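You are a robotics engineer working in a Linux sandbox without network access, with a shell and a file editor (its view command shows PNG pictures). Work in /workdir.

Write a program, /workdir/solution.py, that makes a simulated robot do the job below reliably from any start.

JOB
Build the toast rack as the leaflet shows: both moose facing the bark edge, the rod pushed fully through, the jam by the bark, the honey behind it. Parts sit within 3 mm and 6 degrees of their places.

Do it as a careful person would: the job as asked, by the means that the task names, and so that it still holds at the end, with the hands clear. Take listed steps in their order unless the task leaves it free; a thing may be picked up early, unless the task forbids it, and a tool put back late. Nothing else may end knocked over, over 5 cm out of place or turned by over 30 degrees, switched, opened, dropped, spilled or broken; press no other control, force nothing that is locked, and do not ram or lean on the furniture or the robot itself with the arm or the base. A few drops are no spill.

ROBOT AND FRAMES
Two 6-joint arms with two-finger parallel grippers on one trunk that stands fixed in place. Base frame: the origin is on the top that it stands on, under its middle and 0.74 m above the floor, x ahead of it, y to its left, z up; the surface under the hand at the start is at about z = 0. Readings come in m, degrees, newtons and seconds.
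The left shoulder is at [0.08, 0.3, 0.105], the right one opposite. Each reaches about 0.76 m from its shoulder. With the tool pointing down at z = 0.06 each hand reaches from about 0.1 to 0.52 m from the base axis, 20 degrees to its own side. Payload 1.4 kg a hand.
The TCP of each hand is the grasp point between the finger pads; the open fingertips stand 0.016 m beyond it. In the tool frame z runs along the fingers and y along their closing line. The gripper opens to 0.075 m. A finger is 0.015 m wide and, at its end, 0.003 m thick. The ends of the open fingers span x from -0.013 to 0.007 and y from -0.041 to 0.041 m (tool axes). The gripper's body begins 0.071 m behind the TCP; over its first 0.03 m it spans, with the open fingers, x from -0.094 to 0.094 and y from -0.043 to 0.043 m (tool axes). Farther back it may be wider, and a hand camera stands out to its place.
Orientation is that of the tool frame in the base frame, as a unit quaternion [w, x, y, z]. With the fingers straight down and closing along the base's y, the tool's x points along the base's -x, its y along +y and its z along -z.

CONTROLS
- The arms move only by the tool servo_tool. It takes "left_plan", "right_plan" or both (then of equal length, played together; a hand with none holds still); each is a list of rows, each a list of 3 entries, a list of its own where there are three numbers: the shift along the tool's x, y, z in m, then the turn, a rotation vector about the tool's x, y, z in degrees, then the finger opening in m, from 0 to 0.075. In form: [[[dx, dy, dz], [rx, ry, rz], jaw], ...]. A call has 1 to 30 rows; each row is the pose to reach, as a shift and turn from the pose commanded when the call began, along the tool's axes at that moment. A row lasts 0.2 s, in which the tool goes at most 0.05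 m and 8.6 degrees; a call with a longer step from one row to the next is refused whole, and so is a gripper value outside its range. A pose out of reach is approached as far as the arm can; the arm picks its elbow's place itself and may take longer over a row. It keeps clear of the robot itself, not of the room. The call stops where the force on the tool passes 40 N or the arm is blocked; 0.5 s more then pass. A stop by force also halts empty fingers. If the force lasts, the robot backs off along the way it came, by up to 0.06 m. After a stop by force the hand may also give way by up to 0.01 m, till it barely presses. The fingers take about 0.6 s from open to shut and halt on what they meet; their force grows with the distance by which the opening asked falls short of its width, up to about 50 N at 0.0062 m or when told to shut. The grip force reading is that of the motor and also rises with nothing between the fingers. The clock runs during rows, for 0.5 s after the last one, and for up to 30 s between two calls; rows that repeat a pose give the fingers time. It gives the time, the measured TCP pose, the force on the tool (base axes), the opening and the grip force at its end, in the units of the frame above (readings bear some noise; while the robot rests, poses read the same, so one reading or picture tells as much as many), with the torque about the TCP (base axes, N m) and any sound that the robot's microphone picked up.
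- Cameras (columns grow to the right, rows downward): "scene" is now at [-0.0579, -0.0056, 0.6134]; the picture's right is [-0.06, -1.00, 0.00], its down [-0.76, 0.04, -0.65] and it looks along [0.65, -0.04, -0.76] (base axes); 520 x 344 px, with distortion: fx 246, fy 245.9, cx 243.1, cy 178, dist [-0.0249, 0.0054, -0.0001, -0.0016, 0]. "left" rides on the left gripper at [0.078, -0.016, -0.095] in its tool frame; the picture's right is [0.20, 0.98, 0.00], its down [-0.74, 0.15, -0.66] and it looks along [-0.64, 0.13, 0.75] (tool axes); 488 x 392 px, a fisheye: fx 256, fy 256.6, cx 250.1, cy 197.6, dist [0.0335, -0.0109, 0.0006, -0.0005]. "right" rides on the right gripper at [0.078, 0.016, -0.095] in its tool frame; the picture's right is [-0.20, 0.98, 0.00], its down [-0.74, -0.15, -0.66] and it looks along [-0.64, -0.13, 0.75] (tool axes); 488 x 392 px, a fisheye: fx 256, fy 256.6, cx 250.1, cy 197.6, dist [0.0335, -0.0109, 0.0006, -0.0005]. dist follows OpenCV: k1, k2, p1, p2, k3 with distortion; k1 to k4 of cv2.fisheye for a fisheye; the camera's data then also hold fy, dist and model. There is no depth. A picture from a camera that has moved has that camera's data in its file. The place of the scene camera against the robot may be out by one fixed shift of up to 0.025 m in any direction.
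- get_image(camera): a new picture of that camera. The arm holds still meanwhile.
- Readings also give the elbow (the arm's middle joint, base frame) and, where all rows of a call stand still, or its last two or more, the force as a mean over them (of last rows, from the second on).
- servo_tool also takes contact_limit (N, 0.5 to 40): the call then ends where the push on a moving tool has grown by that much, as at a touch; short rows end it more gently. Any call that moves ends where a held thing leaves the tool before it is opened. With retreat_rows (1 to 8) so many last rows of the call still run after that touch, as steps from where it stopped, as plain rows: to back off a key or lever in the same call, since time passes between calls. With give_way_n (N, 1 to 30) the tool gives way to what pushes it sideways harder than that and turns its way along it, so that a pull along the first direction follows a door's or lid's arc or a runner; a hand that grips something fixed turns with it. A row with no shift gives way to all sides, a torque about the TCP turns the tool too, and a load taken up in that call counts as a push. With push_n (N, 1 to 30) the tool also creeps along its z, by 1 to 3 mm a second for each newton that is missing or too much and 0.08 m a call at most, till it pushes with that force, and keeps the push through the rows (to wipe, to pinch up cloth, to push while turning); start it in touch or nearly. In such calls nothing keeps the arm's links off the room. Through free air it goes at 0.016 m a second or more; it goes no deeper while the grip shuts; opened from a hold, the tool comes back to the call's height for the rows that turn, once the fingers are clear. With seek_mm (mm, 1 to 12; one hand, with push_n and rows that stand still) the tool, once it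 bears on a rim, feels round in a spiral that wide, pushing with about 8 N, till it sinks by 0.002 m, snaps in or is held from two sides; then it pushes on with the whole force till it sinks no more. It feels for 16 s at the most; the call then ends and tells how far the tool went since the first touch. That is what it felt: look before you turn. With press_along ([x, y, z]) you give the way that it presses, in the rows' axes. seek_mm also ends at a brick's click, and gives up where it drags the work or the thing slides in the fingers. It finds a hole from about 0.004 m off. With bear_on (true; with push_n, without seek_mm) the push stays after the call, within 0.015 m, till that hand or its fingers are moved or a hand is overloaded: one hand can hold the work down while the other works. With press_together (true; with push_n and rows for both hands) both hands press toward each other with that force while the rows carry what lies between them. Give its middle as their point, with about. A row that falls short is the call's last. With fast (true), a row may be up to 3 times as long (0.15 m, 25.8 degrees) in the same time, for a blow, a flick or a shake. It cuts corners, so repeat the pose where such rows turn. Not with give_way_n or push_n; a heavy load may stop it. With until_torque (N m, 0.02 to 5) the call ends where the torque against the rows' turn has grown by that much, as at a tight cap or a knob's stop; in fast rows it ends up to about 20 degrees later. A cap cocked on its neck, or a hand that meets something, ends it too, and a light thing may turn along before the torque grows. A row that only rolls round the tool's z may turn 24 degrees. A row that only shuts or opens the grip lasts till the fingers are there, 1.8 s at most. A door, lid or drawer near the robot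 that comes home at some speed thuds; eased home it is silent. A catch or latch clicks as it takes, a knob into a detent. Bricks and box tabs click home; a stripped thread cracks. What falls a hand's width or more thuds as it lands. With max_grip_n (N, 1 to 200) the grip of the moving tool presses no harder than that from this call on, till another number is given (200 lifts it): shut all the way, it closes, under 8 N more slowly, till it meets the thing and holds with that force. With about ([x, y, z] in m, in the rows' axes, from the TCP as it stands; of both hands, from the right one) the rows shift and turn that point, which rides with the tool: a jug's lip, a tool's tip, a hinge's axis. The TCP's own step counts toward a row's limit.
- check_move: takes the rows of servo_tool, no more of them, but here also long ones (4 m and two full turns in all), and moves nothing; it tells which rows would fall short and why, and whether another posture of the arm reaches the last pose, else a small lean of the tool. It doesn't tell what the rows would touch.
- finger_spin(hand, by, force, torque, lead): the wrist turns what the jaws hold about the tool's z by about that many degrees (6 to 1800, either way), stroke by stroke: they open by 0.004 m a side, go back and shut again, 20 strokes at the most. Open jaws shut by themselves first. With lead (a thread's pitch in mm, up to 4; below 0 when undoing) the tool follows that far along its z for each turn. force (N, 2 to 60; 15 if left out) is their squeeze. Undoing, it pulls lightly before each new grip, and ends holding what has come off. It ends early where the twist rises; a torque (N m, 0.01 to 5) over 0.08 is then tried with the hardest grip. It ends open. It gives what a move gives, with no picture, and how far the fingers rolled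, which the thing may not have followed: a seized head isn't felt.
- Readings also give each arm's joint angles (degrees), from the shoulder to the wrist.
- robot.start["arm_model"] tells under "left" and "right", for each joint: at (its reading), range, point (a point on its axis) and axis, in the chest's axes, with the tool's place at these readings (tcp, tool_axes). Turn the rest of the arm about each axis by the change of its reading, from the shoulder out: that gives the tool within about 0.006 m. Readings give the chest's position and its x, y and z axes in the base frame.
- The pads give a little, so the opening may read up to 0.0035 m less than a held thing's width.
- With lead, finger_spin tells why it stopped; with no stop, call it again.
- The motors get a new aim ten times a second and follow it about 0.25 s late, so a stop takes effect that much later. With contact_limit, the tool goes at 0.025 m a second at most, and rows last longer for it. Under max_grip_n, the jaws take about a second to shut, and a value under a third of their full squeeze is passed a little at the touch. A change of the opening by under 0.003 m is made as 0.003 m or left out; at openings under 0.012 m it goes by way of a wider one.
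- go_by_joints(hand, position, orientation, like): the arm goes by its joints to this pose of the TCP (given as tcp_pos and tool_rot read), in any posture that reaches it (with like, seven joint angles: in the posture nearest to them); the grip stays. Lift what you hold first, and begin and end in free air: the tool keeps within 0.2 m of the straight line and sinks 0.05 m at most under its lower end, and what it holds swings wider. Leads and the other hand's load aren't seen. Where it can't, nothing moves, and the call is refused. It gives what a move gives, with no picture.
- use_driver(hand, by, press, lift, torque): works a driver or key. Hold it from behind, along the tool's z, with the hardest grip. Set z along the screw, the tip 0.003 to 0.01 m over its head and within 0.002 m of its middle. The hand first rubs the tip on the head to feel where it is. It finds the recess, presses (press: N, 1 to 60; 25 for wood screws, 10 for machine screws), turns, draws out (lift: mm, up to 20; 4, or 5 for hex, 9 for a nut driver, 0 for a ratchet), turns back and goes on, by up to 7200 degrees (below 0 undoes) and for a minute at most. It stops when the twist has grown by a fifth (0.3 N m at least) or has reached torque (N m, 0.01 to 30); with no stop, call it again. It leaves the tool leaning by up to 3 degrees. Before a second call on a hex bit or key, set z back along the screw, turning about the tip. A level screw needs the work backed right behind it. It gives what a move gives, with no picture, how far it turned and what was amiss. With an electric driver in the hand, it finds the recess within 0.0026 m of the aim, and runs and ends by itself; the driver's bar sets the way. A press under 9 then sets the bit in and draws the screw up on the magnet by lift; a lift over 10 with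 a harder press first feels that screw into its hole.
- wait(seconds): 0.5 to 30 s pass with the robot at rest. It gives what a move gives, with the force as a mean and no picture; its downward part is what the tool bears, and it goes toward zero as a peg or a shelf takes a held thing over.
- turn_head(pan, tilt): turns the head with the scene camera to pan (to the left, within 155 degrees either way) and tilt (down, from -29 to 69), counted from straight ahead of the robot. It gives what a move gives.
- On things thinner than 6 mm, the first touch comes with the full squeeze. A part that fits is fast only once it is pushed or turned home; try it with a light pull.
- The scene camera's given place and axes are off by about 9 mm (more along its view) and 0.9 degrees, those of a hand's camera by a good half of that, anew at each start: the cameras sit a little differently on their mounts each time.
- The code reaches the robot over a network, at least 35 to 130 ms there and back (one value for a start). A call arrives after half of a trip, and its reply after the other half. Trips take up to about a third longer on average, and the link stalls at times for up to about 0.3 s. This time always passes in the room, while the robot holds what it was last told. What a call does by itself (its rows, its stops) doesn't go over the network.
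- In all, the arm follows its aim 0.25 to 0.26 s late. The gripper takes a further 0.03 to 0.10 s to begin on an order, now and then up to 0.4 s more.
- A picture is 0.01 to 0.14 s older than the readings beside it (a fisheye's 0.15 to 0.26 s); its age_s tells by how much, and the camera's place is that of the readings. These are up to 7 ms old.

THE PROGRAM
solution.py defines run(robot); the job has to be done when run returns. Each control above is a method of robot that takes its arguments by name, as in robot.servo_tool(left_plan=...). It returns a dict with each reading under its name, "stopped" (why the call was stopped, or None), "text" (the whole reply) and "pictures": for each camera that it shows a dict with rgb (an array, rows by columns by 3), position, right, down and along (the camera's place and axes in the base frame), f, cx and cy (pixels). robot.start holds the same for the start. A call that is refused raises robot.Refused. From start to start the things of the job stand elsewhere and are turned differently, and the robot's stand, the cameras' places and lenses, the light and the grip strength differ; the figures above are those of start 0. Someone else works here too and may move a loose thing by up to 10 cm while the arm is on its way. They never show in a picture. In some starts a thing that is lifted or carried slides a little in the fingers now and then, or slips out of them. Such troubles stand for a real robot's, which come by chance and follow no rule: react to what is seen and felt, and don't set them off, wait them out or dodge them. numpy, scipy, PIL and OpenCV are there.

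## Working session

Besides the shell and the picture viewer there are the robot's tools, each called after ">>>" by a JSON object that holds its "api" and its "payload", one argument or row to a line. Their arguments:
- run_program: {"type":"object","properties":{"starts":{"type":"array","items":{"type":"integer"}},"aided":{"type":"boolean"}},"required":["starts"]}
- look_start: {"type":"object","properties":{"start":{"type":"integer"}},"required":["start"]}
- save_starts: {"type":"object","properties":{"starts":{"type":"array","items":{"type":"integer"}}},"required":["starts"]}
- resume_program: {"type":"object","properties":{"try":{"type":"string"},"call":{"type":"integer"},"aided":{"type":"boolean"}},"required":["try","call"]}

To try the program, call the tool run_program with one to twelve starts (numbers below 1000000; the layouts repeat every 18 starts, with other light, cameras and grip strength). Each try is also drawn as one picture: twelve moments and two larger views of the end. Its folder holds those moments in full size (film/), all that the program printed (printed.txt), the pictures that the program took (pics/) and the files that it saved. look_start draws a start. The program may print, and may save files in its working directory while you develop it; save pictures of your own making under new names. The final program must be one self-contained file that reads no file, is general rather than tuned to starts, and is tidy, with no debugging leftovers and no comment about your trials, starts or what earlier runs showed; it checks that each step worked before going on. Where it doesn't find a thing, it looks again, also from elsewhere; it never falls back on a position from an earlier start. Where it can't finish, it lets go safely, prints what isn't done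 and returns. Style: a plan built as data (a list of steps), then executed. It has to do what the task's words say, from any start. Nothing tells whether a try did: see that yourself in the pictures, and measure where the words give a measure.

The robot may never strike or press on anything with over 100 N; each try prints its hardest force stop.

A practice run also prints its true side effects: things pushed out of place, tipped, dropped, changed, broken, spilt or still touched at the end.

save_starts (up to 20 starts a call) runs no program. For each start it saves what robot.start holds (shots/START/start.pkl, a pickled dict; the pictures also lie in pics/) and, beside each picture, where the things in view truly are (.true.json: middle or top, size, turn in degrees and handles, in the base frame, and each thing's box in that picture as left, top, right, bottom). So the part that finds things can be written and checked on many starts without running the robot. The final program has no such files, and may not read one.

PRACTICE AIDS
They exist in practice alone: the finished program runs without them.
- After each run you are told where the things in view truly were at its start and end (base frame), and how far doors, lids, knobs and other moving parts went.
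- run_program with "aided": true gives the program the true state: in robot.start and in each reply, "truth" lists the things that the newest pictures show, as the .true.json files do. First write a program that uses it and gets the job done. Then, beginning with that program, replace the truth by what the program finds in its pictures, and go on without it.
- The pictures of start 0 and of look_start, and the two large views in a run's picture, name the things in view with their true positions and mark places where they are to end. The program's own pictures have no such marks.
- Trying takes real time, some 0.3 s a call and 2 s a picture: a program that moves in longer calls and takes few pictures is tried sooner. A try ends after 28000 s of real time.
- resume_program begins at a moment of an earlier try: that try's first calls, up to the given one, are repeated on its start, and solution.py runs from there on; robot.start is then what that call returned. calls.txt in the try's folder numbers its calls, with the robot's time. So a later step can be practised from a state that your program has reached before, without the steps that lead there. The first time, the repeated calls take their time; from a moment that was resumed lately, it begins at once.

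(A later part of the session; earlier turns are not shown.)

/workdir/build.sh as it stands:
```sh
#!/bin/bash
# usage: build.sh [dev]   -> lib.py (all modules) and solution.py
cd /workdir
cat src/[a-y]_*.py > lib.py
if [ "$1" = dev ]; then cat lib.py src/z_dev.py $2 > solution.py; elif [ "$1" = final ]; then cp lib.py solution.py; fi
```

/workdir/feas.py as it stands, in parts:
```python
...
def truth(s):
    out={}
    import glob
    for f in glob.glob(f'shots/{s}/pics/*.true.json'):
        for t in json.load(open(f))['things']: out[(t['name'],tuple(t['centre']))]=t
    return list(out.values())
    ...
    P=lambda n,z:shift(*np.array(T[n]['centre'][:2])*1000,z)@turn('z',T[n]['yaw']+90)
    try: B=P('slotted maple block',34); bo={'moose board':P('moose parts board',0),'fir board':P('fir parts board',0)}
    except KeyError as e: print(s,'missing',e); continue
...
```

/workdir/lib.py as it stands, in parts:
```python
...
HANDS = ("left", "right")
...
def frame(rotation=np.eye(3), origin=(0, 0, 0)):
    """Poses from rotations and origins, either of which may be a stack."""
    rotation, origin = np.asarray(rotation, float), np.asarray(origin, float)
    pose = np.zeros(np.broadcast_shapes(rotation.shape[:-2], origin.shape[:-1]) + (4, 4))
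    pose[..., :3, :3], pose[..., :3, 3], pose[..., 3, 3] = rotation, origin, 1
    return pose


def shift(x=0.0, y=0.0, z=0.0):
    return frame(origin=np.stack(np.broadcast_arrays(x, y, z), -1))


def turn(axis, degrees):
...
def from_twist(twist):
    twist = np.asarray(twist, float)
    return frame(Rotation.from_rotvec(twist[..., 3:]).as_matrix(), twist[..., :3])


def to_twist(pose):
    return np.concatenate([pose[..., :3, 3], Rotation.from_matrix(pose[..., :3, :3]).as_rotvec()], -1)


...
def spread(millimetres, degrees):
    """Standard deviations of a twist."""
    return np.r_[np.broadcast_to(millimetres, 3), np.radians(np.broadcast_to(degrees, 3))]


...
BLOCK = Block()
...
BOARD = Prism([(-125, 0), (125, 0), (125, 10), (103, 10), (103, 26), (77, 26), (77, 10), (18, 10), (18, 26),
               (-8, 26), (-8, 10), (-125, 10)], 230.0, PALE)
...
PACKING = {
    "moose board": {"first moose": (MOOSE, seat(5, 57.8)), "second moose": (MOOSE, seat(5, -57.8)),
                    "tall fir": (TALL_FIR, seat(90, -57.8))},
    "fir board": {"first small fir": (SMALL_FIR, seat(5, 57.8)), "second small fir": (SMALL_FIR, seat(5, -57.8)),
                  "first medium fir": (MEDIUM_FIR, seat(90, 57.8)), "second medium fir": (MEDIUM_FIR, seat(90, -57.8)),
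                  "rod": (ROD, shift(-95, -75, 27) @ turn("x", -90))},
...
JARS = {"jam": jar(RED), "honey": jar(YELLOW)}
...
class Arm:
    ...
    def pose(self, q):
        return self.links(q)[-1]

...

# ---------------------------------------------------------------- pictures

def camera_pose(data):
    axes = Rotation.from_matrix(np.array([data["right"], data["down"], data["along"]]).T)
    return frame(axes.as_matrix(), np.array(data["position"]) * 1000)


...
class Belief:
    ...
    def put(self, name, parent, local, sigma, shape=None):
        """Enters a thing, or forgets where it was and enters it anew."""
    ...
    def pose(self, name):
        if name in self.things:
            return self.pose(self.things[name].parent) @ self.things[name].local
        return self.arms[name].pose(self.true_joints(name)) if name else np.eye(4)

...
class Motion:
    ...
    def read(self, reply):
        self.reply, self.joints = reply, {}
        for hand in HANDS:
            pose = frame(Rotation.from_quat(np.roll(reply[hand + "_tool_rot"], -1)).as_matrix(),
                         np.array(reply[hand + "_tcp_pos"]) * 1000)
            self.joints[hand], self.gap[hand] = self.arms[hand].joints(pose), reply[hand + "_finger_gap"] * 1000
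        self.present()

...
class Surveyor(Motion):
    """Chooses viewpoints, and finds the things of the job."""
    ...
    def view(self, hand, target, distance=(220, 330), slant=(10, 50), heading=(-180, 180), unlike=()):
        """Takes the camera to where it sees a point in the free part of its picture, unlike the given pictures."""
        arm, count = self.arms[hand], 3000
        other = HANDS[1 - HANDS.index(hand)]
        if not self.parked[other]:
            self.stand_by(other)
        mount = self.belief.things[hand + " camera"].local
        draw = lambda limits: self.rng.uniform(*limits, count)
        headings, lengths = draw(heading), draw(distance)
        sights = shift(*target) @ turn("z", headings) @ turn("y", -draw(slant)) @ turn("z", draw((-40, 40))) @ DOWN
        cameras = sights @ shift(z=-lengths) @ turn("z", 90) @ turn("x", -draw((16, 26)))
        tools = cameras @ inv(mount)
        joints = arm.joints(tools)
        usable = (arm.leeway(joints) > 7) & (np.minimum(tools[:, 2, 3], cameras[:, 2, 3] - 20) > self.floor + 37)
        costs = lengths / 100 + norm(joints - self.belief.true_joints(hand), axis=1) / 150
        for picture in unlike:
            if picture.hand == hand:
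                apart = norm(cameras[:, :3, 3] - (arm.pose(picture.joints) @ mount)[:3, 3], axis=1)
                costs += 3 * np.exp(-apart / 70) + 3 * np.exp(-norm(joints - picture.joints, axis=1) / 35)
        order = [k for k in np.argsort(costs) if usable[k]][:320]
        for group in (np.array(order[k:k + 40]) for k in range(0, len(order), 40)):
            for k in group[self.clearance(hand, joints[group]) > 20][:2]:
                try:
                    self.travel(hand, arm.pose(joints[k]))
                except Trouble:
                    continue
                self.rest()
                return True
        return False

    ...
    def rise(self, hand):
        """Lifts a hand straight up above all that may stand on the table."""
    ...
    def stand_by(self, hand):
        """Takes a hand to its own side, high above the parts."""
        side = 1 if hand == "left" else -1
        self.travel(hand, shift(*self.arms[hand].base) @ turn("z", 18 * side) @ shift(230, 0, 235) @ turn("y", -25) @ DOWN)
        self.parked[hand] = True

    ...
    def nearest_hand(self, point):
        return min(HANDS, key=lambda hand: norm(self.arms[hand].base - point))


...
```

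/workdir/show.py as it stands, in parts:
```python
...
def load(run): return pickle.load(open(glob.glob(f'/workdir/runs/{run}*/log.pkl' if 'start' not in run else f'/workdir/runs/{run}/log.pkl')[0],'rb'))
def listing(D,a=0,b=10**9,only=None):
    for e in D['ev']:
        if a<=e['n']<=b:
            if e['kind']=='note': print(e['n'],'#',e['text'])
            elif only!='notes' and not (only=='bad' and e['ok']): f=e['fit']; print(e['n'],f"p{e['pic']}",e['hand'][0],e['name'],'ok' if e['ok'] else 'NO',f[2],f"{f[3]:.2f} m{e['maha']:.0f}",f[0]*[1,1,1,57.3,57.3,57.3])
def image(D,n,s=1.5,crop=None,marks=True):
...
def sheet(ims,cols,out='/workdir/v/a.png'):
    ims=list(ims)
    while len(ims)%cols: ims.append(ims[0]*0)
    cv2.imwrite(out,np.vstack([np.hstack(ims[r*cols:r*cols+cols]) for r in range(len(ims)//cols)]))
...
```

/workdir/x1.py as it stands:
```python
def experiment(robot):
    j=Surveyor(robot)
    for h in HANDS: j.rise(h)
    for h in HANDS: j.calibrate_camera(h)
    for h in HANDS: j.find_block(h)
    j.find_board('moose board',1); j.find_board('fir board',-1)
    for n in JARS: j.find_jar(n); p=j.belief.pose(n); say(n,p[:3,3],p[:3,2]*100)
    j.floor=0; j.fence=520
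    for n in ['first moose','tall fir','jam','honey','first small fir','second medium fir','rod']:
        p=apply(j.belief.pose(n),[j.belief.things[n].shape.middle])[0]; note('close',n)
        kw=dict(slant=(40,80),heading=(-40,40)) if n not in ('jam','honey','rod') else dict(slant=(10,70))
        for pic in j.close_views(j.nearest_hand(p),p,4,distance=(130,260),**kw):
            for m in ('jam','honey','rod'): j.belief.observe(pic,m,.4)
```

View /workdir/v/a.png

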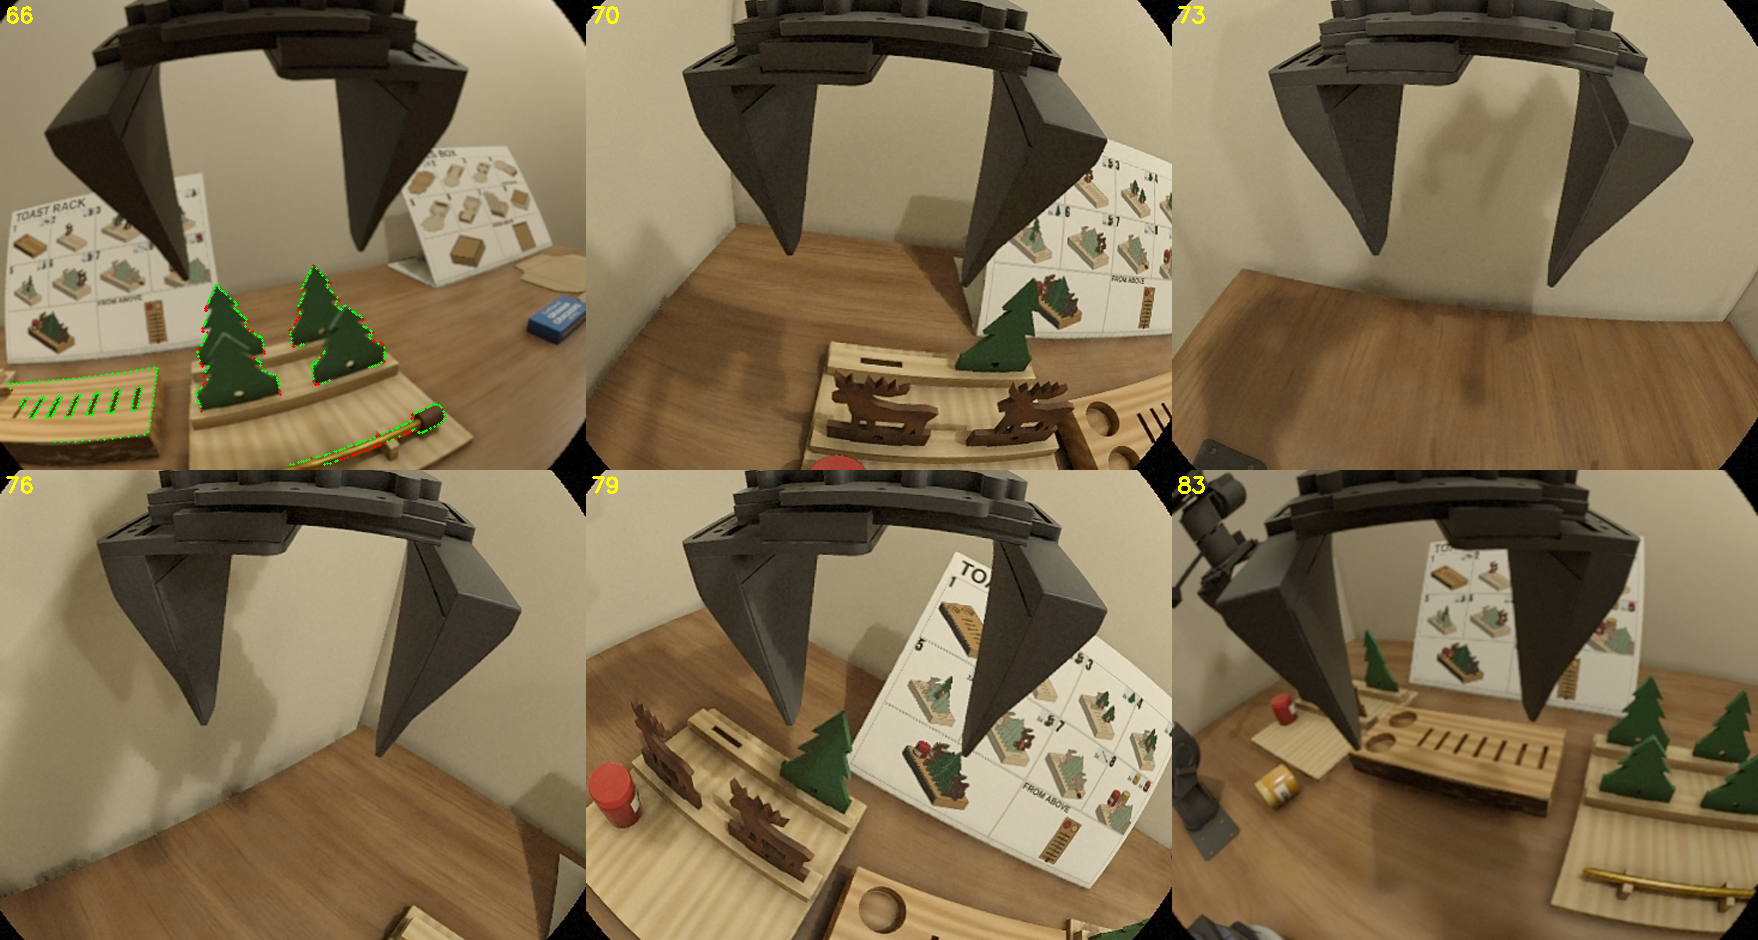

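```bash
cd /workdir; python - <<'E'
s=open('src/g_look.py').read()
s=s.replace('''turn("x", -draw((16, 26)))''','''turn("x", -draw((12, 28))) @ turn("y", draw((-15, 15)))''')
s=s.replace("arm, count = self.arms[hand], 3000","arm, count = self.arms[hand], 5000")
open('src/g_look.py','w').write(s)
s=open('x1.py').read()
s=s.replace("    for n in JARS","    j.floor=65; j.fence=j.belief.pose('moose board')[0,3]+150\n    for n in JARS").replace("; j.fence=520","")
open('x1.py','w').write(s)
E
cat > fake.py <<'E'
"""kinematic stand-in for planning tests"""
import pickle,sys,time,numpy as np, lib
from lib import *
from feas import truth
np.set_printoptions(precision=1,suppress=True,linewidth=200)
class Fake:
    class Refused(Exception): pass
    def __init__(s,n):
        s.start=pickle.load(open(f'shots/{n}/start.pkl','rb')); s.r=dict(s.start); s.rows=0; s.calls=0; s.pics=0
        s.P={h:frame(Rotation.from_quat(np.roll(s.r[h+'_tool_rot'],-1)).as_matrix(),np.array(s.r[h+'_tcp_pos'])*1000) for h in HANDS}
        s.K={h:inv(s.P[h])@camera_pose(s.start['pictures'][h]) for h in HANDS}; s.width=lambda h:0.006
    def servo_tool(s,**k):
        s.calls+=1
        for h in HANDS:
            rows=k.get(h+'_plan')
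            if rows:
                assert len(rows)<=30; M=[np.eye(4)]+[from_twist(np.r_[np.array(r[0])*1000,np.radians(r[1])]) for r in rows]
                d=to_twist(inv(np.array(M[:-1]))@np.array(M[1:])); assert norm(d[:,:3],axis=1).max()<50 and np.degrees(norm(d[:,3:],axis=1)).max()<8.6,d
                s.P[h]=s.P[h]@M[-1]; s.r[h+'_tcp_pos']=s.P[h][:3,3]/1000; s.r[h+'_tool_rot']=np.roll(Rotation.from_matrix(s.P[h][:3,:3]).as_quat(),1); s.r[h+'_finger_gap']=max(rows[-1][2],s.width(h)); s.rows+=len(rows)
        return dict(s.r)
    def wait(s,seconds): s.calls+=1; return dict(s.r)
    def get_image(s,camera):
        s.pics+=1; C=s.P[camera]@s.K[camera]; return {'pictures':{camera:dict(s.start['pictures'][camera],position=C[:3,3]/1000,right=C[:3,0],down=C[:3,1],along=C[:3,2])}}
def furnish(j,n,jars=True):
    T={t['name']:t for t in truth(n)}; b=j.belief; sg=spread(.1,.1)
    P=lambda n,z:shift(*np.array(T[n]['centre'][:2])*1000,z)@turn('z',T[n]['yaw']+90)
    b.put('block',None,P('slotted maple block',34),sg,BLOCK)
    for name,t in (('moose board','moose parts board'),('fir board','fir parts board')):
        b.put(name,None,P(t,0),sg,BOARD)
        for part,(shape,local) in PACKING[name].items(): b.put(part,name,local,sg,shape)
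    for name in JARS if jars else ():
        t=T.get(f'mini {name} jar')
        if t: b.put(name,None,shift(*np.array(t['centre'])*1000)@turn('z',t['yaw']+90)@turn('x',t['tilt']),sg,JARS[name])
    return T
E
./build.sh dev x1.py; cat > t4.py <<'E'
from fake import *
for n in (16,1,2):
    r=Fake(n); j=Surveyor(r)
    for h in HANDS: j.rise(h)
    for h in HANDS: j.stand_by(h)
    T=furnish(j,n,False); j.floor=65; j.fence=j.belief.pose('moose board')[0,3]+150; t=time.time()
    for y in (550,350,150,-50,-250): print(n,y,[j.view(j.nearest_hand((x,y,0)),(x,y,25),(170,380),(10,55)) for x in (150,200,250,330,430,500)])
    print(time.time()-t)
E
python t4.py
```

```text
16 550 [True, True, True, True, True, True]
16 350 [True, True, True, True, True, True]
16 150 [True, True, True, True, True, True]
16 -50 [True, True, True, True, True, True]
16 -250 [True, True, True, True, True, True]
2.672872543334961
1 550 [True, True, True, True, True, True]
1 350 [True, True, True, True, True, True]
1 150 [True, True, True, True, True, True]
1 -50 [True, True, True, True, True, True]
1 -250 [True, True, True, True, True, True]
2.720099687576294
2 550 [True, True, True, True, True, True]
2 350 [True, True, True, True, True, True]
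2 150 [True, True, True, True, True, True]
2 -50 [True, True, True, True, True, True]
2 -250 [True, True, True, True, True, True]
2.2377450466156006
```

>>> {"api": "run_program", "payload": {
  "starts": [16,1],
  "aided": true
}}

```text
start 16: the program ran to its end; ended at 300 s after 170 calls; force stops 0; side effects: none; picture: runs/009_start16/film.png
truly, at the start (base frame, m): slotted maple block middle [0.338, 0.009, 0.017], turned -84.0 degrees; moose end panel middle [0.349, 0.337, 0.065], turned -90.0 degrees; small fir divider middle [0.329, -0.215, 0.058], turned -88.0 degrees; medium fir divider middle [0.414, -0.211, 0.068], turned -88.0 degrees; tall fir divider middle [0.435, 0.221, 0.078], turned -90.0 degrees; medium fir divider middle [0.419, -0.327, 0.068], turned -88.0 degrees; small fir divider middle [0.334, -0.331, 0.058], turned -88.0 degrees; moose end panel middle [0.35, 0.221, 0.065], turned -90.0 degrees; brass tie rod middle [0.233, -0.277, 0.027], turned -88.0 degrees; mini jam jar middle [0.298, 0.361, 0.035], turned 76.0 degrees; mini honey jar middle [0.172, 0.194, 0.022], turned -96.0 degrees; moose parts board middle [0.345, 0.279, 0.013], turned -90.0 degrees; fir parts board middle [0.327, -0.273, 0.014], turned -88.0 degrees; leaflet middle [0.605, 0.007, 0.133], turned -90.0 degrees; cracker pack middle [0.28, -0.637, 0.011], turned -88.0 degrees; marshmallow pack middle [0.18, -0.653, 0.012], turned -94.0 degrees
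truly, at the end (base frame, m): slotted maple block middle [0.338, 0.009, 0.017], turned -84.0 degrees; moose end panel middle [0.349, 0.337, 0.065], turned -90.0 degrees; small fir divider middle [0.329, -0.215, 0.058], turned -88.0 degrees; medium fir divider middle [0.414, -0.211, 0.068], turned -88.0 degrees; tall fir divider middle [0.435, 0.221, 0.078], turned -90.0 degrees; small fir divider middle [0.334, -0.331, 0.058], turned -88.0 degrees; moose end panel middle [0.35, 0.221, 0.065], turned -90.0 degrees; brass tie rod middle [0.233, -0.277, 0.027], turned -88.0 degrees; mini jam jar middle [0.298, 0.361, 0.035], turned 76.0 degrees; mini honey jar middle [0.172, 0.194, 0.022], turned -96.0 degrees; fir parts board middle [0.327, -0.273, 0.014], turned -88.0 degrees; moose parts board middle [0.345, 0.279, 0.013], turned -90.0 degrees; cracker pack middle [0.28, -0.637, 0.011], turned -88.0 degrees; valve parts board middle [0.32, -0.345, -0.315], turned -90.0 degrees; marshmallow pack middle [0.18, -0.653, 0.012], turned -94.0 degrees; leaflet middle [0.605, 0.007, 0.133], turned -90.0 degrees
76 jam [289.6 369.8  32.7] [  2.5  -0.7 100. ]
85 honey [164.2 196.6  24.4] [99.5 -9.3 -2.7]
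cpu 17 calls 171

start 1: the program ran to its end; ended at 265 s after 172 calls; force stops 0; side effects: none; picture: runs/009_start1/film.png
truly, at the start (base frame, m): slotted maple block middle [0.275, 0.168, 0.017], turned -97.0 degrees; moose end panel middle [0.29, 0.498, 0.065], turned -90.0 degrees; small fir divider middle [0.271, -0.069, 0.058], turned -96.0 degrees; medium fir divider middle [0.356, -0.078, 0.068], turned -96.0 degrees; tall fir divider middle [0.375, 0.382, 0.078], turned -90.0 degrees; medium fir divider middle [0.344, -0.193, 0.068], turned -96.0 degrees; small fir divider middle [0.259, -0.184, 0.058], turned -96.0 degrees; moose end panel middle [0.29, 0.382, 0.065], turned -90.0 degrees; brass tie rod middle [0.166, -0.116, 0.027], turned -96.0 degrees; mini jam jar middle [0.222, 0.419, 0.035], turned 60.0 degrees; mini honey jar middle [0.434, 0.419, 0.029], turned -171.0 degrees; moose parts board middle [0.285, 0.44, 0.013], turned -90.0 degrees; fir parts board middle [0.26, -0.126, 0.014], turned -96.0 degrees; cracker pack middle [0.23, -0.487, 0.011], turned -88.0 degrees; brown pizza box left lid wing middle [0.333, -0.612, 0.002], turned to 0.0 degrees (shut 90.0, open 0.0); brown pizza box left back ear middle [0.226, -0.602, 0.002], turned to 0.0 degrees (shut 90.0, open 0.0)
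truly, at the end (base frame, m): slotted maple block middle [0.275, 0.168, 0.017], turned -97.0 degrees; moose end panel middle [0.29, 0.498, 0.065], turned -90.0 degrees; small fir divider middle [0.271, -0.069, 0.058], turned -96.0 degrees; medium fir divider middle [0.356, -0.078, 0.068], turned -96.0 degrees; tall fir divider middle [0.375, 0.382, 0.078], turned -90.0 degrees; medium fir divider middle [0.344, -0.193, 0.068], turned -96.0 degrees; small fir divider middle [0.259, -0.184, 0.058], turned -96.0 degrees; moose end panel middle [0.29, 0.382, 0.065], turned -90.0 degrees; brass tie rod middle [0.166, -0.116, 0.027], turned -96.0 degrees; mini jam jar middle [0.207, 0.508, 0.035], turned 59.0 degrees; mini honey jar middle [0.434, 0.419, 0.029], turned -171.0 degrees; fir parts board middle [0.26, -0.126, 0.014], turned -96.0 degrees; moose parts board middle [0.285, 0.44, 0.013], turned -90.0 degrees; leaflet middle [0.553, 0.153, 0.133], turned -89.0 degrees; cracker pack middle [0.23, -0.487, 0.011], turned -88.0 degrees
truly, parts that move: brown pizza box left lid wing turns from 90 (shut) to 0 (open) degrees: 0 at the start, 0 to 0 on the way, 0 at the end; brown pizza box left back ear turns from 90 (shut) to 0 (open) degrees: 0 at the start, 0 to 0 on the way, 0 at the end; brown pizza box lid turns from 90 (shut) to 0 (open) degrees: 0 at the start, 0 to 0 on the way, 0 at the end
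77 jam [204.2 424.2  33.5] [  0.1   0.5 100. ]
86 honey [417.3 430.7  26.8] [24.7 -5.9 96.7]
cpu 16 calls 173
```

```bash
cd /workdir; cat >> show.py <<'E'
def state(D):
    S=D['state']; print({k:(tuple(np.round(v[:3,3]).astype(int).tolist()),round(float(np.degrees(np.arctan2(v[1,0],v[0,0]))),1)) for k,v in S['poses'].items() if 'b' in k or k in('jam','honey')})
    with np.printoptions(precision=2): print(np.hstack([S['errors']['left'],S['errors']['right']])); print({h:v*[1,1,1,57.3,57.3,57.3] for h,v in S['mounts'].items()})
E
python - <<'E'
from show import *
for r in ('009_start16','009_start1'):
    D=load(r); state(D)
    print(' '.join(f"{e['hand'][0]}{e['pic']}:{e['maha']:.0f}" for e in D['ev'] if e['kind']=='fit' and e['ok'] and e['maha']>8))
    print([ (e['n'],e['text']) for e in D['ev'] if e['kind']=='note'])
D=load('009_start1'); listing(D,0,48)
ims=[]
for r in ('009_start16','009_start1'):
    D=load(r)
    for nm in ('jam','honey','rod'):
        E=[e for e in D['ev'] if e['kind']=='fit' and e['name']==nm and 'px' in e and len(e['px'])>40]; E.sort(key=lambda e:np.linalg.norm(e['pose'][:3,3]))
        for e in E[:3]:
            c=[487,391]-e['px'].mean(0); x=int(np.clip(c[0]-60,0,368)); y=int(np.clip(c[1]-60,0,272)); ims.append(image(D,e['pic'],2.5,(x,y,x+120,y+120)))
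sheet(ims,6)
E
```

```text
{'block': ((333, 15, 34), 6.5), 'moose board': ((335, 286, 0), 1.2), 'fir board': ((327, -269, 0), 3.6), 'jam': ((288, 369, 33), -0.0), 'honey': ((162, 198, 24), 84.9)}
[[-0.96  1.04 -0.8   2.99  0.28 -1.82 -1.27  1.07 -1.43  0.89 -0.09  1.68]
 [-0.23  0.17  0.4   0.15 -0.12  0.   -0.11 -0.12  0.22  0.18 -0.06 -0.04]
 [ 0.    0.14  0.28  0.26  0.09  0.    0.    0.23  0.27 -0.3  -0.01 -0.  ]
 [ 0.    0.02  0.01 -0.05  0.    0.    0.04  0.02 -0.11 -0.34 -0.15  0.  ]]
{'left': array([ 2.34, -1.69,  1.24, -0.28,  0.2 , -0.41]), 'right': array([-3.35, -2.17,  0.96,  0.12, -0.62, -0.26])}
l85:14 l112:10 l121:10 r146:20 r155:11 r164:9 r170:11
[(76, 'jam [289.6 369.8  32.7] [  2.5  -0.7 100. ]'), (85, 'honey [164.2 196.6  24.4] [99.5 -9.3 -2.7]'), (85, 'close first moose'), (97, 'close tall fir'), (109, 'close jam'), (121, 'close honey'), (133, 'close first small fir'), (146, 'close second medium fir'), (158, 'close rod')]
{'block': ((265, 173, 34), -5.8), 'moose board': ((268, 446, 0), 1.3), 'fir board': ((257, -121, 0), -4.8), 'jam': ((202, 424, 34), -0.0), 'honey': ((420, 429, 27), 89.2)}
[[-1.89  1.01 -0.58  3.79 -1.5  -0.23 -1.05  1.11 -0.82  0.45  0.58  1.03]
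 [-0.1   0.19  0.62  0.38 -0.05 -0.05  0.    0.46  0.34  0.03 -0.31  0.03]
 [ 0.    0.03  0.2   0.45  0.19 -0.    0.    0.25  0.47  0.13  0.55  0.  ]
 [ 0.   -0.   -0.   -0.    0.   -0.    0.08  0.06  0.16  0.03  0.14 -0.11]]
{'left': array([-3.41, -3.75,  8.59,  0.01, -0.27, -0.09]), 'right': array([ 2.31,  1.21,  1.18, -0.43,  0.56, -0.1 ])}
l89:9 l98:12 r144:8 r147:9 r162:20 r162:20
[(77, 'jam [204.2 424.2  33.5] [  0.1   0.5 100. ]'), (86, 'honey [417.3 430.7  26.8] [24.7 -5.9 96.7]'), (86, 'close first moose'), (98, 'close tall fir'), (110, 'close jam'), (122, 'close honey'), (134, 'close first small fir'), (147, 'close second medium fir'), (159, 'close rod'), (169, "STOP None ['right hand out of reach, approached as far as the arm can']")]
5 p5 l left ok 87 0.97 m5 [ 3.4  3.3 -9.1 -0.1 -0.1  0. ]
8 p8 l left ok 66 1.00 m0 [ 0. -0.  0. -0.  0. -0.]
11 p11 r right ok 88 0.98 m2 [ 3.  -3.1  0.2  0.3  0.   0.3]
14 p14 r right ok 66 1.00 m0 [ 0.   0.1 -0.   0.1  0.   0.2]
18 p18 l block ok 300 1.00 m2 [ 1.5  0.9  5.4 -1.5 -3.2 -1. ]
21 p21 l block ok 273 1.00 m5 [ 4.9  5.8  1.1  0.2 -0.3  0.2]
24 p24 l block ok 316 0.98 m1 [ 1.5  0.   0.2  0.  -0.2  0.1]
28 p28 l block ok 346 0.99 m4 [-1.3 -3.4  0.3 -0.2  0.2 -0.3]
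31 p31 l block ok 293 0.97 m2 [-0.7 -2.5  0.7 -0.1  0.  -0.2]
35 p35 r block ok 313 0.97 m2 [15.1  3.1  5.9  0.8  0.1  0.4]
38 p38 r block ok 320 0.96 m4 [ 1.3  2.  -0.8  0.   0.5 -0. ]
41 p41 r block ok 308 0.99 m3 [-0.6  2.4  2.7  0.5 -0.1  0.3]
44 p44 r block ok 296 0.96 m1 [ 1.5 -0.5 -1.6 -0.2  0.1 -0.3]
47 p47 r block ok 314 0.96 m1 [-0.1 -1.2 -1.9 -0.2 -0.1  0.1]
```

View /workdir/v/a.png

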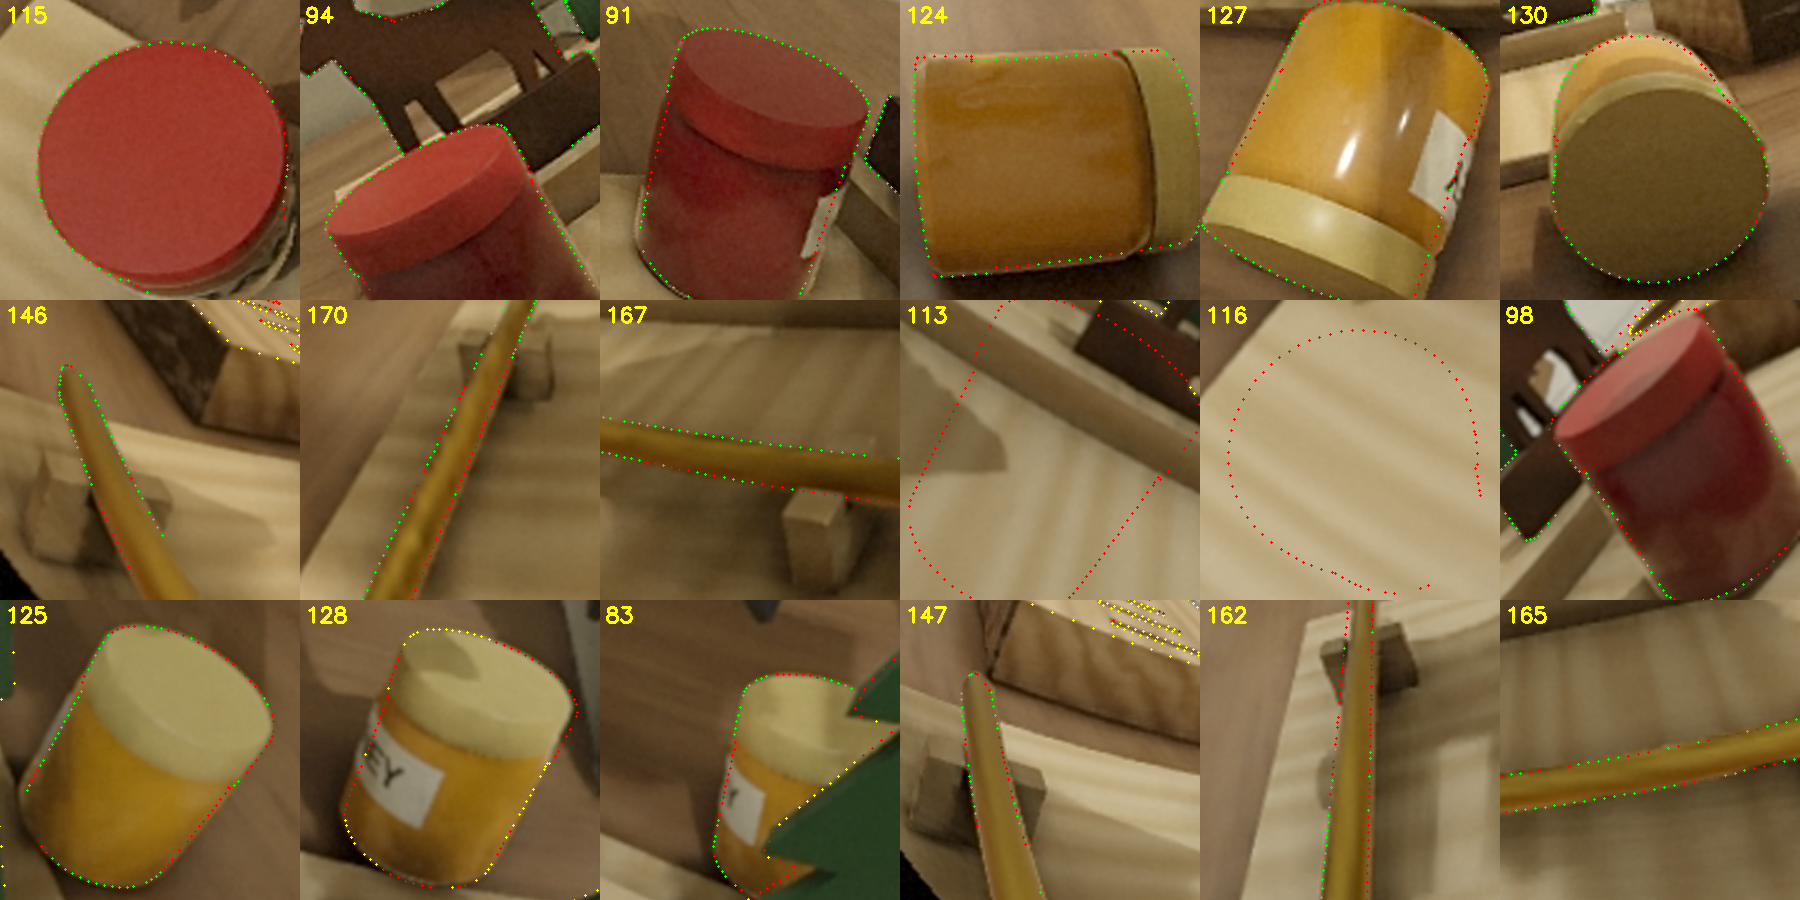

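```bash
cd /workdir; ls; wc -l src/*; cat build.sh; cat src/a_kit.py
```

```text
blk0.pkl
blockfit.py
build.sh
cal0.py
calfit0.py
calfit1.py
calfit2.py
calg.py
e1.py
e2.py
e3.py
explib.py
fake.py
feas.py
fing.pkl
fing.py
kin.py
lib.py
pics
runs
sheet.py
shots
show.py
solution.py
src
start0
t1.py
t2.py
t3.py
t4.py
up.py
v
vis.py
x1.py
  258 src/a_kit.py
  109 src/b_arm.py
  155 src/c_see.py
  154 src/d_belief.py
   62 src/e_find.py
  200 src/f_move.py
  174 src/g_look.py
   43 src/z_dev.py
 1155 total
#!/bin/bash
# usage: build.sh [dev]   -> lib.py (all modules) and solution.py
cd /workdir
cat src/[a-y]_*.py > lib.py
if [ "$1" = dev ]; then cat lib.py src/z_dev.py $2 > solution.py; elif [ "$1" = final ]; then cp lib.py solution.py; fi
"""Builds the toast rack: panels into the block, the rod through them, the jars into the wells.

Lengths are millimetres, poses are 4 x 4 matrices, and twists are (shift, rotation vector).
The hand cameras fit outlines of the known parts; one Kalman filter turns those fits into the
places of the parts and the errors of the arms.
"""
from collections import namedtuple

import cv2
import numpy as np
from numpy.linalg import inv, norm
from scipy.sparse.csgraph import dijkstra
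from scipy.spatial.transform import Rotation

HANDS = ("left", "right")


class Trouble(Exception):
    """A step did not work."""


# ---------------------------------------------------------------- geometry

def frame(rotation=np.eye(3), origin=(0, 0, 0)):
    """Poses from rotations and origins, either of which may be a stack."""
    rotation, origin = np.asarray(rotation, float), np.asarray(origin, float)
    pose = np.zeros(np.broadcast_shapes(rotation.shape[:-2], origin.shape[:-1]) + (4, 4))
    pose[..., :3, :3], pose[..., :3, 3], pose[..., 3, 3] = rotation, origin, 1
    return pose


def shift(x=0.0, y=0.0, z=0.0):
    return frame(origin=np.stack(np.broadcast_arrays(x, y, z), -1))


def turn(axis, degrees):
    angle = np.radians(degrees)
    i, j = {"x": (1, 2), "y": (2, 0), "z": (0, 1)}[axis]
    pose = frame(origin=np.zeros(np.shape(angle) + (3,)))
    pose[..., i, i] = pose[..., j, j] = np.cos(angle)
    pose[..., j, i], pose[..., i, j] = np.sin(angle), -np.sin(angle)
    return pose


def from_twist(twist):
    twist = np.asarray(twist, float)
    return frame(Rotation.from_rotvec(twist[..., 3:]).as_matrix(), twist[..., :3])


def to_twist(pose):
    return np.concatenate([pose[..., :3, 3], Rotation.from_matrix(pose[..., :3, :3]).as_rotvec()], -1)


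def adjoint(pose):
    """Takes a twist in the axes of the pose to the axes that the pose is given in."""
    rotation = pose[:3, :3]
    return np.block([[rotation, np.cross(pose[:3, 3], rotation.T).T], [np.zeros((3, 3)), rotation]])


def apply(pose, points):
    return np.asarray(points, float) @ np.swapaxes(pose[..., :3, :3], -1, -2) + pose[..., None, :3, 3]


def unit(vectors):
    return vectors / (norm(vectors, axis=-1, keepdims=True) + 1e-12)


def spread(millimetres, degrees):
    """Standard deviations of a twist."""
    return np.r_[np.broadcast_to(millimetres, 3), np.radians(np.broadcast_to(degrees, 3))]


def along(corners, spacing, closed=True):
    """Points and directions at the middles of equal pieces of the sides of a polygon."""
    corners = np.asarray(corners, float)
    points, directions = [], []
    for a, b in zip(corners, np.roll(corners, -1, 0) if closed else corners[1:]):
        count = max(1, round(norm(b - a) / spacing))
        points += [a + (b - a) * (k + 0.5) / count for k in range(count)]
        directions += [unit(b - a)] * count
    return np.array(points), np.array(directions)


DOWN = turn("y", 180)


# ---------------------------------------------------------------- shapes

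PALE, DARK, GREEN, BROWN, RED, YELLOW = range(6)

Outline = namedtuple("Outline", "points directions outward tones")


def subset(outline, keep):
    return Outline(*(column[keep] for column in outline))


class Section:
    """Signed distance to a plane polygon."""

    def __init__(self, corners):
        corners = np.asarray(corners, float)
        self.low, self.high = corners.min(0) - 40, corners.max(0) + 40
        image = np.zeros(((self.high - self.low) * 2 + 2).astype(int)[::-1], np.uint8)
        cv2.fillPoly(image, [np.round((corners - self.low) * 2).astype(np.int32)], 1)
        outside, inside = (cv2.distanceTransform(part, cv2.DIST_L2, 5) for part in (1 - image, image))
        self.field = (outside - inside) / 2

    def distance(self, u, v):
        near_u, near_v = np.clip(u, self.low[0], self.high[0]), np.clip(v, self.low[1], self.high[1])
        inner = self.field[((near_v - self.low[1]) * 2 + 0.5).astype(int), ((near_u - self.low[0]) * 2 + 0.5).astype(int)]
        return inner + np.hypot(u - near_u, v - near_v)


class Solid:
    """A polyhedron made of rings of corners, joined by quadrilaterals and capped at both ends."""

    def __init__(self, rings, tones):
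        self.corners = rings.reshape(-1, 3)
        self.middle = (self.corners.min(0) + self.corners.max(0)) / 2
        self.radius = norm(self.corners - self.middle, axis=1).max()
        self.tones = set(tones)
        index = np.arange(len(self.corners)).reshape(rings.shape[:2])
        onward = np.roll(index, -1, 1)
        bands = np.stack([index[:-1], onward[:-1], onward[1:], index[1:]], -1).reshape(-1, 4)
        self.faces = [index[0, ::-1], index[-1], *bands]
        normals = np.array([np.cross(self.corners[f], self.corners[np.roll(f, -1)]).sum(0) for f in self.faces])
        volume = sum(normal @ self.corners[f[0]] for f, normal in zip(self.faces, normals))
        normals = unit(normals) * np.sign(volume)
        sides = {}
        for face, normal in zip(self.faces, normals):
            for a, b in zip(face, np.roll(face, -1)):
                sides.setdefault((min(a, b), max(a, b)), []).append(normal)
        columns = []
        for (a, b), pair in sides.items():
            points, directions = along(self.corners[[a, b]], 2.0, closed=False)
            count = len(points)
            columns.append((points, directions, np.tile(pair, (count, 1, 1)), np.full(count, tones[a // rings.shape[1]])))
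        self.points, self.directions, self.normals, self.point_tones = map(np.concatenate, zip(*columns))
        self.cloud = self.points[np.unique(np.round(self.points / 7), axis=0, return_index=True)[1]]

    def outline(self, eye):
        """The edges that part faces turned to the eye from faces turned away."""
        facing = np.einsum("nki,ni->nk", self.normals, eye - self.points) > 0
        rim = facing[:, 0] != facing[:, 1]
        outward = unit(np.cross(self.directions[rim], self.points[rim] - eye))
        outward *= np.sign((outward * self.normals[rim].sum(1)).sum(1))[:, None]
        return Outline(self.points[rim], self.directions[rim], outward, self.point_tones[rim])


class Prism(Solid):
    """A polygon in x and z, drawn out along y."""

    def __init__(self, corners, width, tone):
        self.polygon, self.width, self.section = np.array(corners, float), width, Section(corners)
        ring = np.concatenate([np.linspace(a, b, int(norm(b - a) // 25) + 1, endpoint=False)
                               for a, b in zip(self.polygon, np.roll(self.polygon, -1, 0))])
        super().__init__(np.array([np.insert(ring, 1, y, 1) for y in (-width / 2, width / 2)]), [tone] * 2)

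    def distance(self, points):
        flat = self.section.distance(points[..., 0], points[..., 2])
        side = np.abs(points[..., 1]) - self.width / 2
        return np.hypot(np.maximum(flat, 0), np.maximum(side, 0)) + np.minimum(np.maximum(flat, side), 0)


class Lathe(Solid):
    """A profile of (radius, z, tone), turned about z."""

    def __init__(self, profile):
        radii, heights, tones = np.array(profile).T
        self.section = Section(np.c_[np.r_[radii, -radii[::-1]], np.r_[heights, heights[::-1]]])
        angles = np.arange(32) * np.pi / 16
        rings = [np.c_[r * np.cos(angles), r * np.sin(angles), np.full(32, z)] for r, z in zip(radii, heights)]
        super().__init__(np.array(rings), tones.astype(int))

    def distance(self, points):
        return self.section.distance(np.hypot(points[..., 0], points[..., 1]), points[..., 2])


# ---------------------------------------------------------------- the kit

# Block: the origin is the middle of its top, x leads away from the bark and y towards the wells.
BLOCK_HEIGHT = 34.0
SLOTS = [shift(1.0, 42.5 - 26.0 * k) for k in range(7)]
WELLS = {"jam": (-28.0, 97.5), "honey": (30.0, 97.5)}
WELL_RADIUS, WELL_DEPTH = 22.05, 14.0

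# Panels: the origin is the middle of the root of the tab, x leads away from the head and z up.
TAB_WIDTH, TAB_DEPTH, THICKNESS, HOLE_HEIGHT = 40.0, 14.0, 6.0, 12.0


class Block(Prism):
    """The slotted block, known by the rims of its pale top."""

    def __init__(self):
        super().__init__([(-59, 0), (-59, -BLOCK_HEIGHT), (61, -BLOCK_HEIGHT), (61, 0)], 265.0, PALE)
        box = np.array([(1, 1), (1, -1), (-1, -1), (-1, 1)])
        angles = -np.arange(36) * np.pi / 18
        holes = [box * (20.4, 3.45) + slot[:2, 3] for slot in SLOTS]
        holes += [np.c_[np.cos(angles), np.sin(angles)] * WELL_RADIUS / np.cos(np.pi / 36) + at for at in WELLS.values()]
        rims = [along(hole, 3.5) for hole in holes] + [along(box[::-1] * (60, 132.5) + (1, 0), 8.0)]
        points, directions = (np.insert(np.concatenate(column), 2, 0, 1) for column in zip(*rims))
        self.rims = Outline(points, directions, np.cross(directions, (0, 0, 1)), np.full(len(points), PALE))

    def outline(self, eye):
        return self.rims


def panel(figure, tone):
    half = TAB_WIDTH / 2
    foot = [(-40, 22), (-40, 0), (-half, 0), (-half, -TAB_DEPTH), (half, -TAB_DEPTH), (half, 0), (40, 0), (40, 22)]
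    return Prism(foot + figure, THICKNESS, tone)


def fir(top):
    tiers = [(37.0, 0.0), (18.0, 0.333), (27.5, 0.333), (11.0, 0.655), (18.5, 0.655)]
    side = [(x, 22 + part * (top - 22)) for x, part in tiers]
    return panel(side + [(0, top)] + [(-x, z) for x, z in side[::-1]], GREEN)


MOOSE = panel([(31.5, 22), (31.5, 43), (37, 54), (28, 58.5), (7, 57.5), (-6, 60.5), (-13.5, 69), (-12.5, 74.5),
               (-1, 73.5), (10.5, 79), (12, 84), (6, 81.5), (2.5, 87), (-1.5, 82.5), (-5.5, 89), (-10, 83), (-15, 89),
               (-16.5, 78.5), (-23.5, 78.5), (-24, 89), (-29, 83), (-35, 90), (-34.5, 79), (-28.5, 73.5),
               (-37.5, 63.5), (-35.5, 59), (-26, 59.5), (-22.5, 43), (-22.5, 22)], BROWN)
SMALL_FIR, MEDIUM_FIR, TALL_FIR = fir(78.0), fir(98.0), fir(118.0)
BLOCK = Block()

# Parts boards: the origin is the middle of the underside, and two rails run along y.
BOARD = Prism([(-125, 0), (125, 0), (125, 10), (103, 10), (103, 26), (77, 26), (77, 10), (18, 10), (18, 26),
               (-8, 26), (-8, 10), (-125, 10)], 230.0, PALE)

# Rod: the origin is the inner face of the knob, and z leads to the point.
ROD_LENGTH, KNOB_LENGTH = 172.0, 22.0
ROD = Lathe([(9, -KNOB_LENGTH, BROWN), (9, 0, BROWN), (3.75, 0, YELLOW), (3.75, 40, YELLOW), (3.75, 80, YELLOW),
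             (3.75, 120, YELLOW), (3.75, ROD_LENGTH - 10, YELLOW), (1.5, ROD_LENGTH, YELLOW)])

# Jars: the origin is the middle, and z leads to the lid.
JAR_HEIGHT = 49.0


def jar(tone):
    return Lathe([(20.5, -24.5, tone), (20.5, 14, tone), (21.5, 14, tone), (21.5, 24.5, tone)])


def seat(x, y):
    return shift(x, y, 26.5) @ turn("z", -90)


# What each board brings, and where on it.
PACKING = {
    "moose board": {"first moose": (MOOSE, seat(5, 57.8)), "second moose": (MOOSE, seat(5, -57.8)),
                    "tall fir": (TALL_FIR, seat(90, -57.8))},
    "fir board": {"first small fir": (SMALL_FIR, seat(5, 57.8)), "second small fir": (SMALL_FIR, seat(5, -57.8)),
                  "first medium fir": (MEDIUM_FIR, seat(90, 57.8)), "second medium fir": (MEDIUM_FIR, seat(90, -57.8)),
                  "rod": (ROD, shift(-95, -75, 27) @ turn("x", -90))},
}
JARS = {"jam": jar(RED), "honey": jar(YELLOW)}
```

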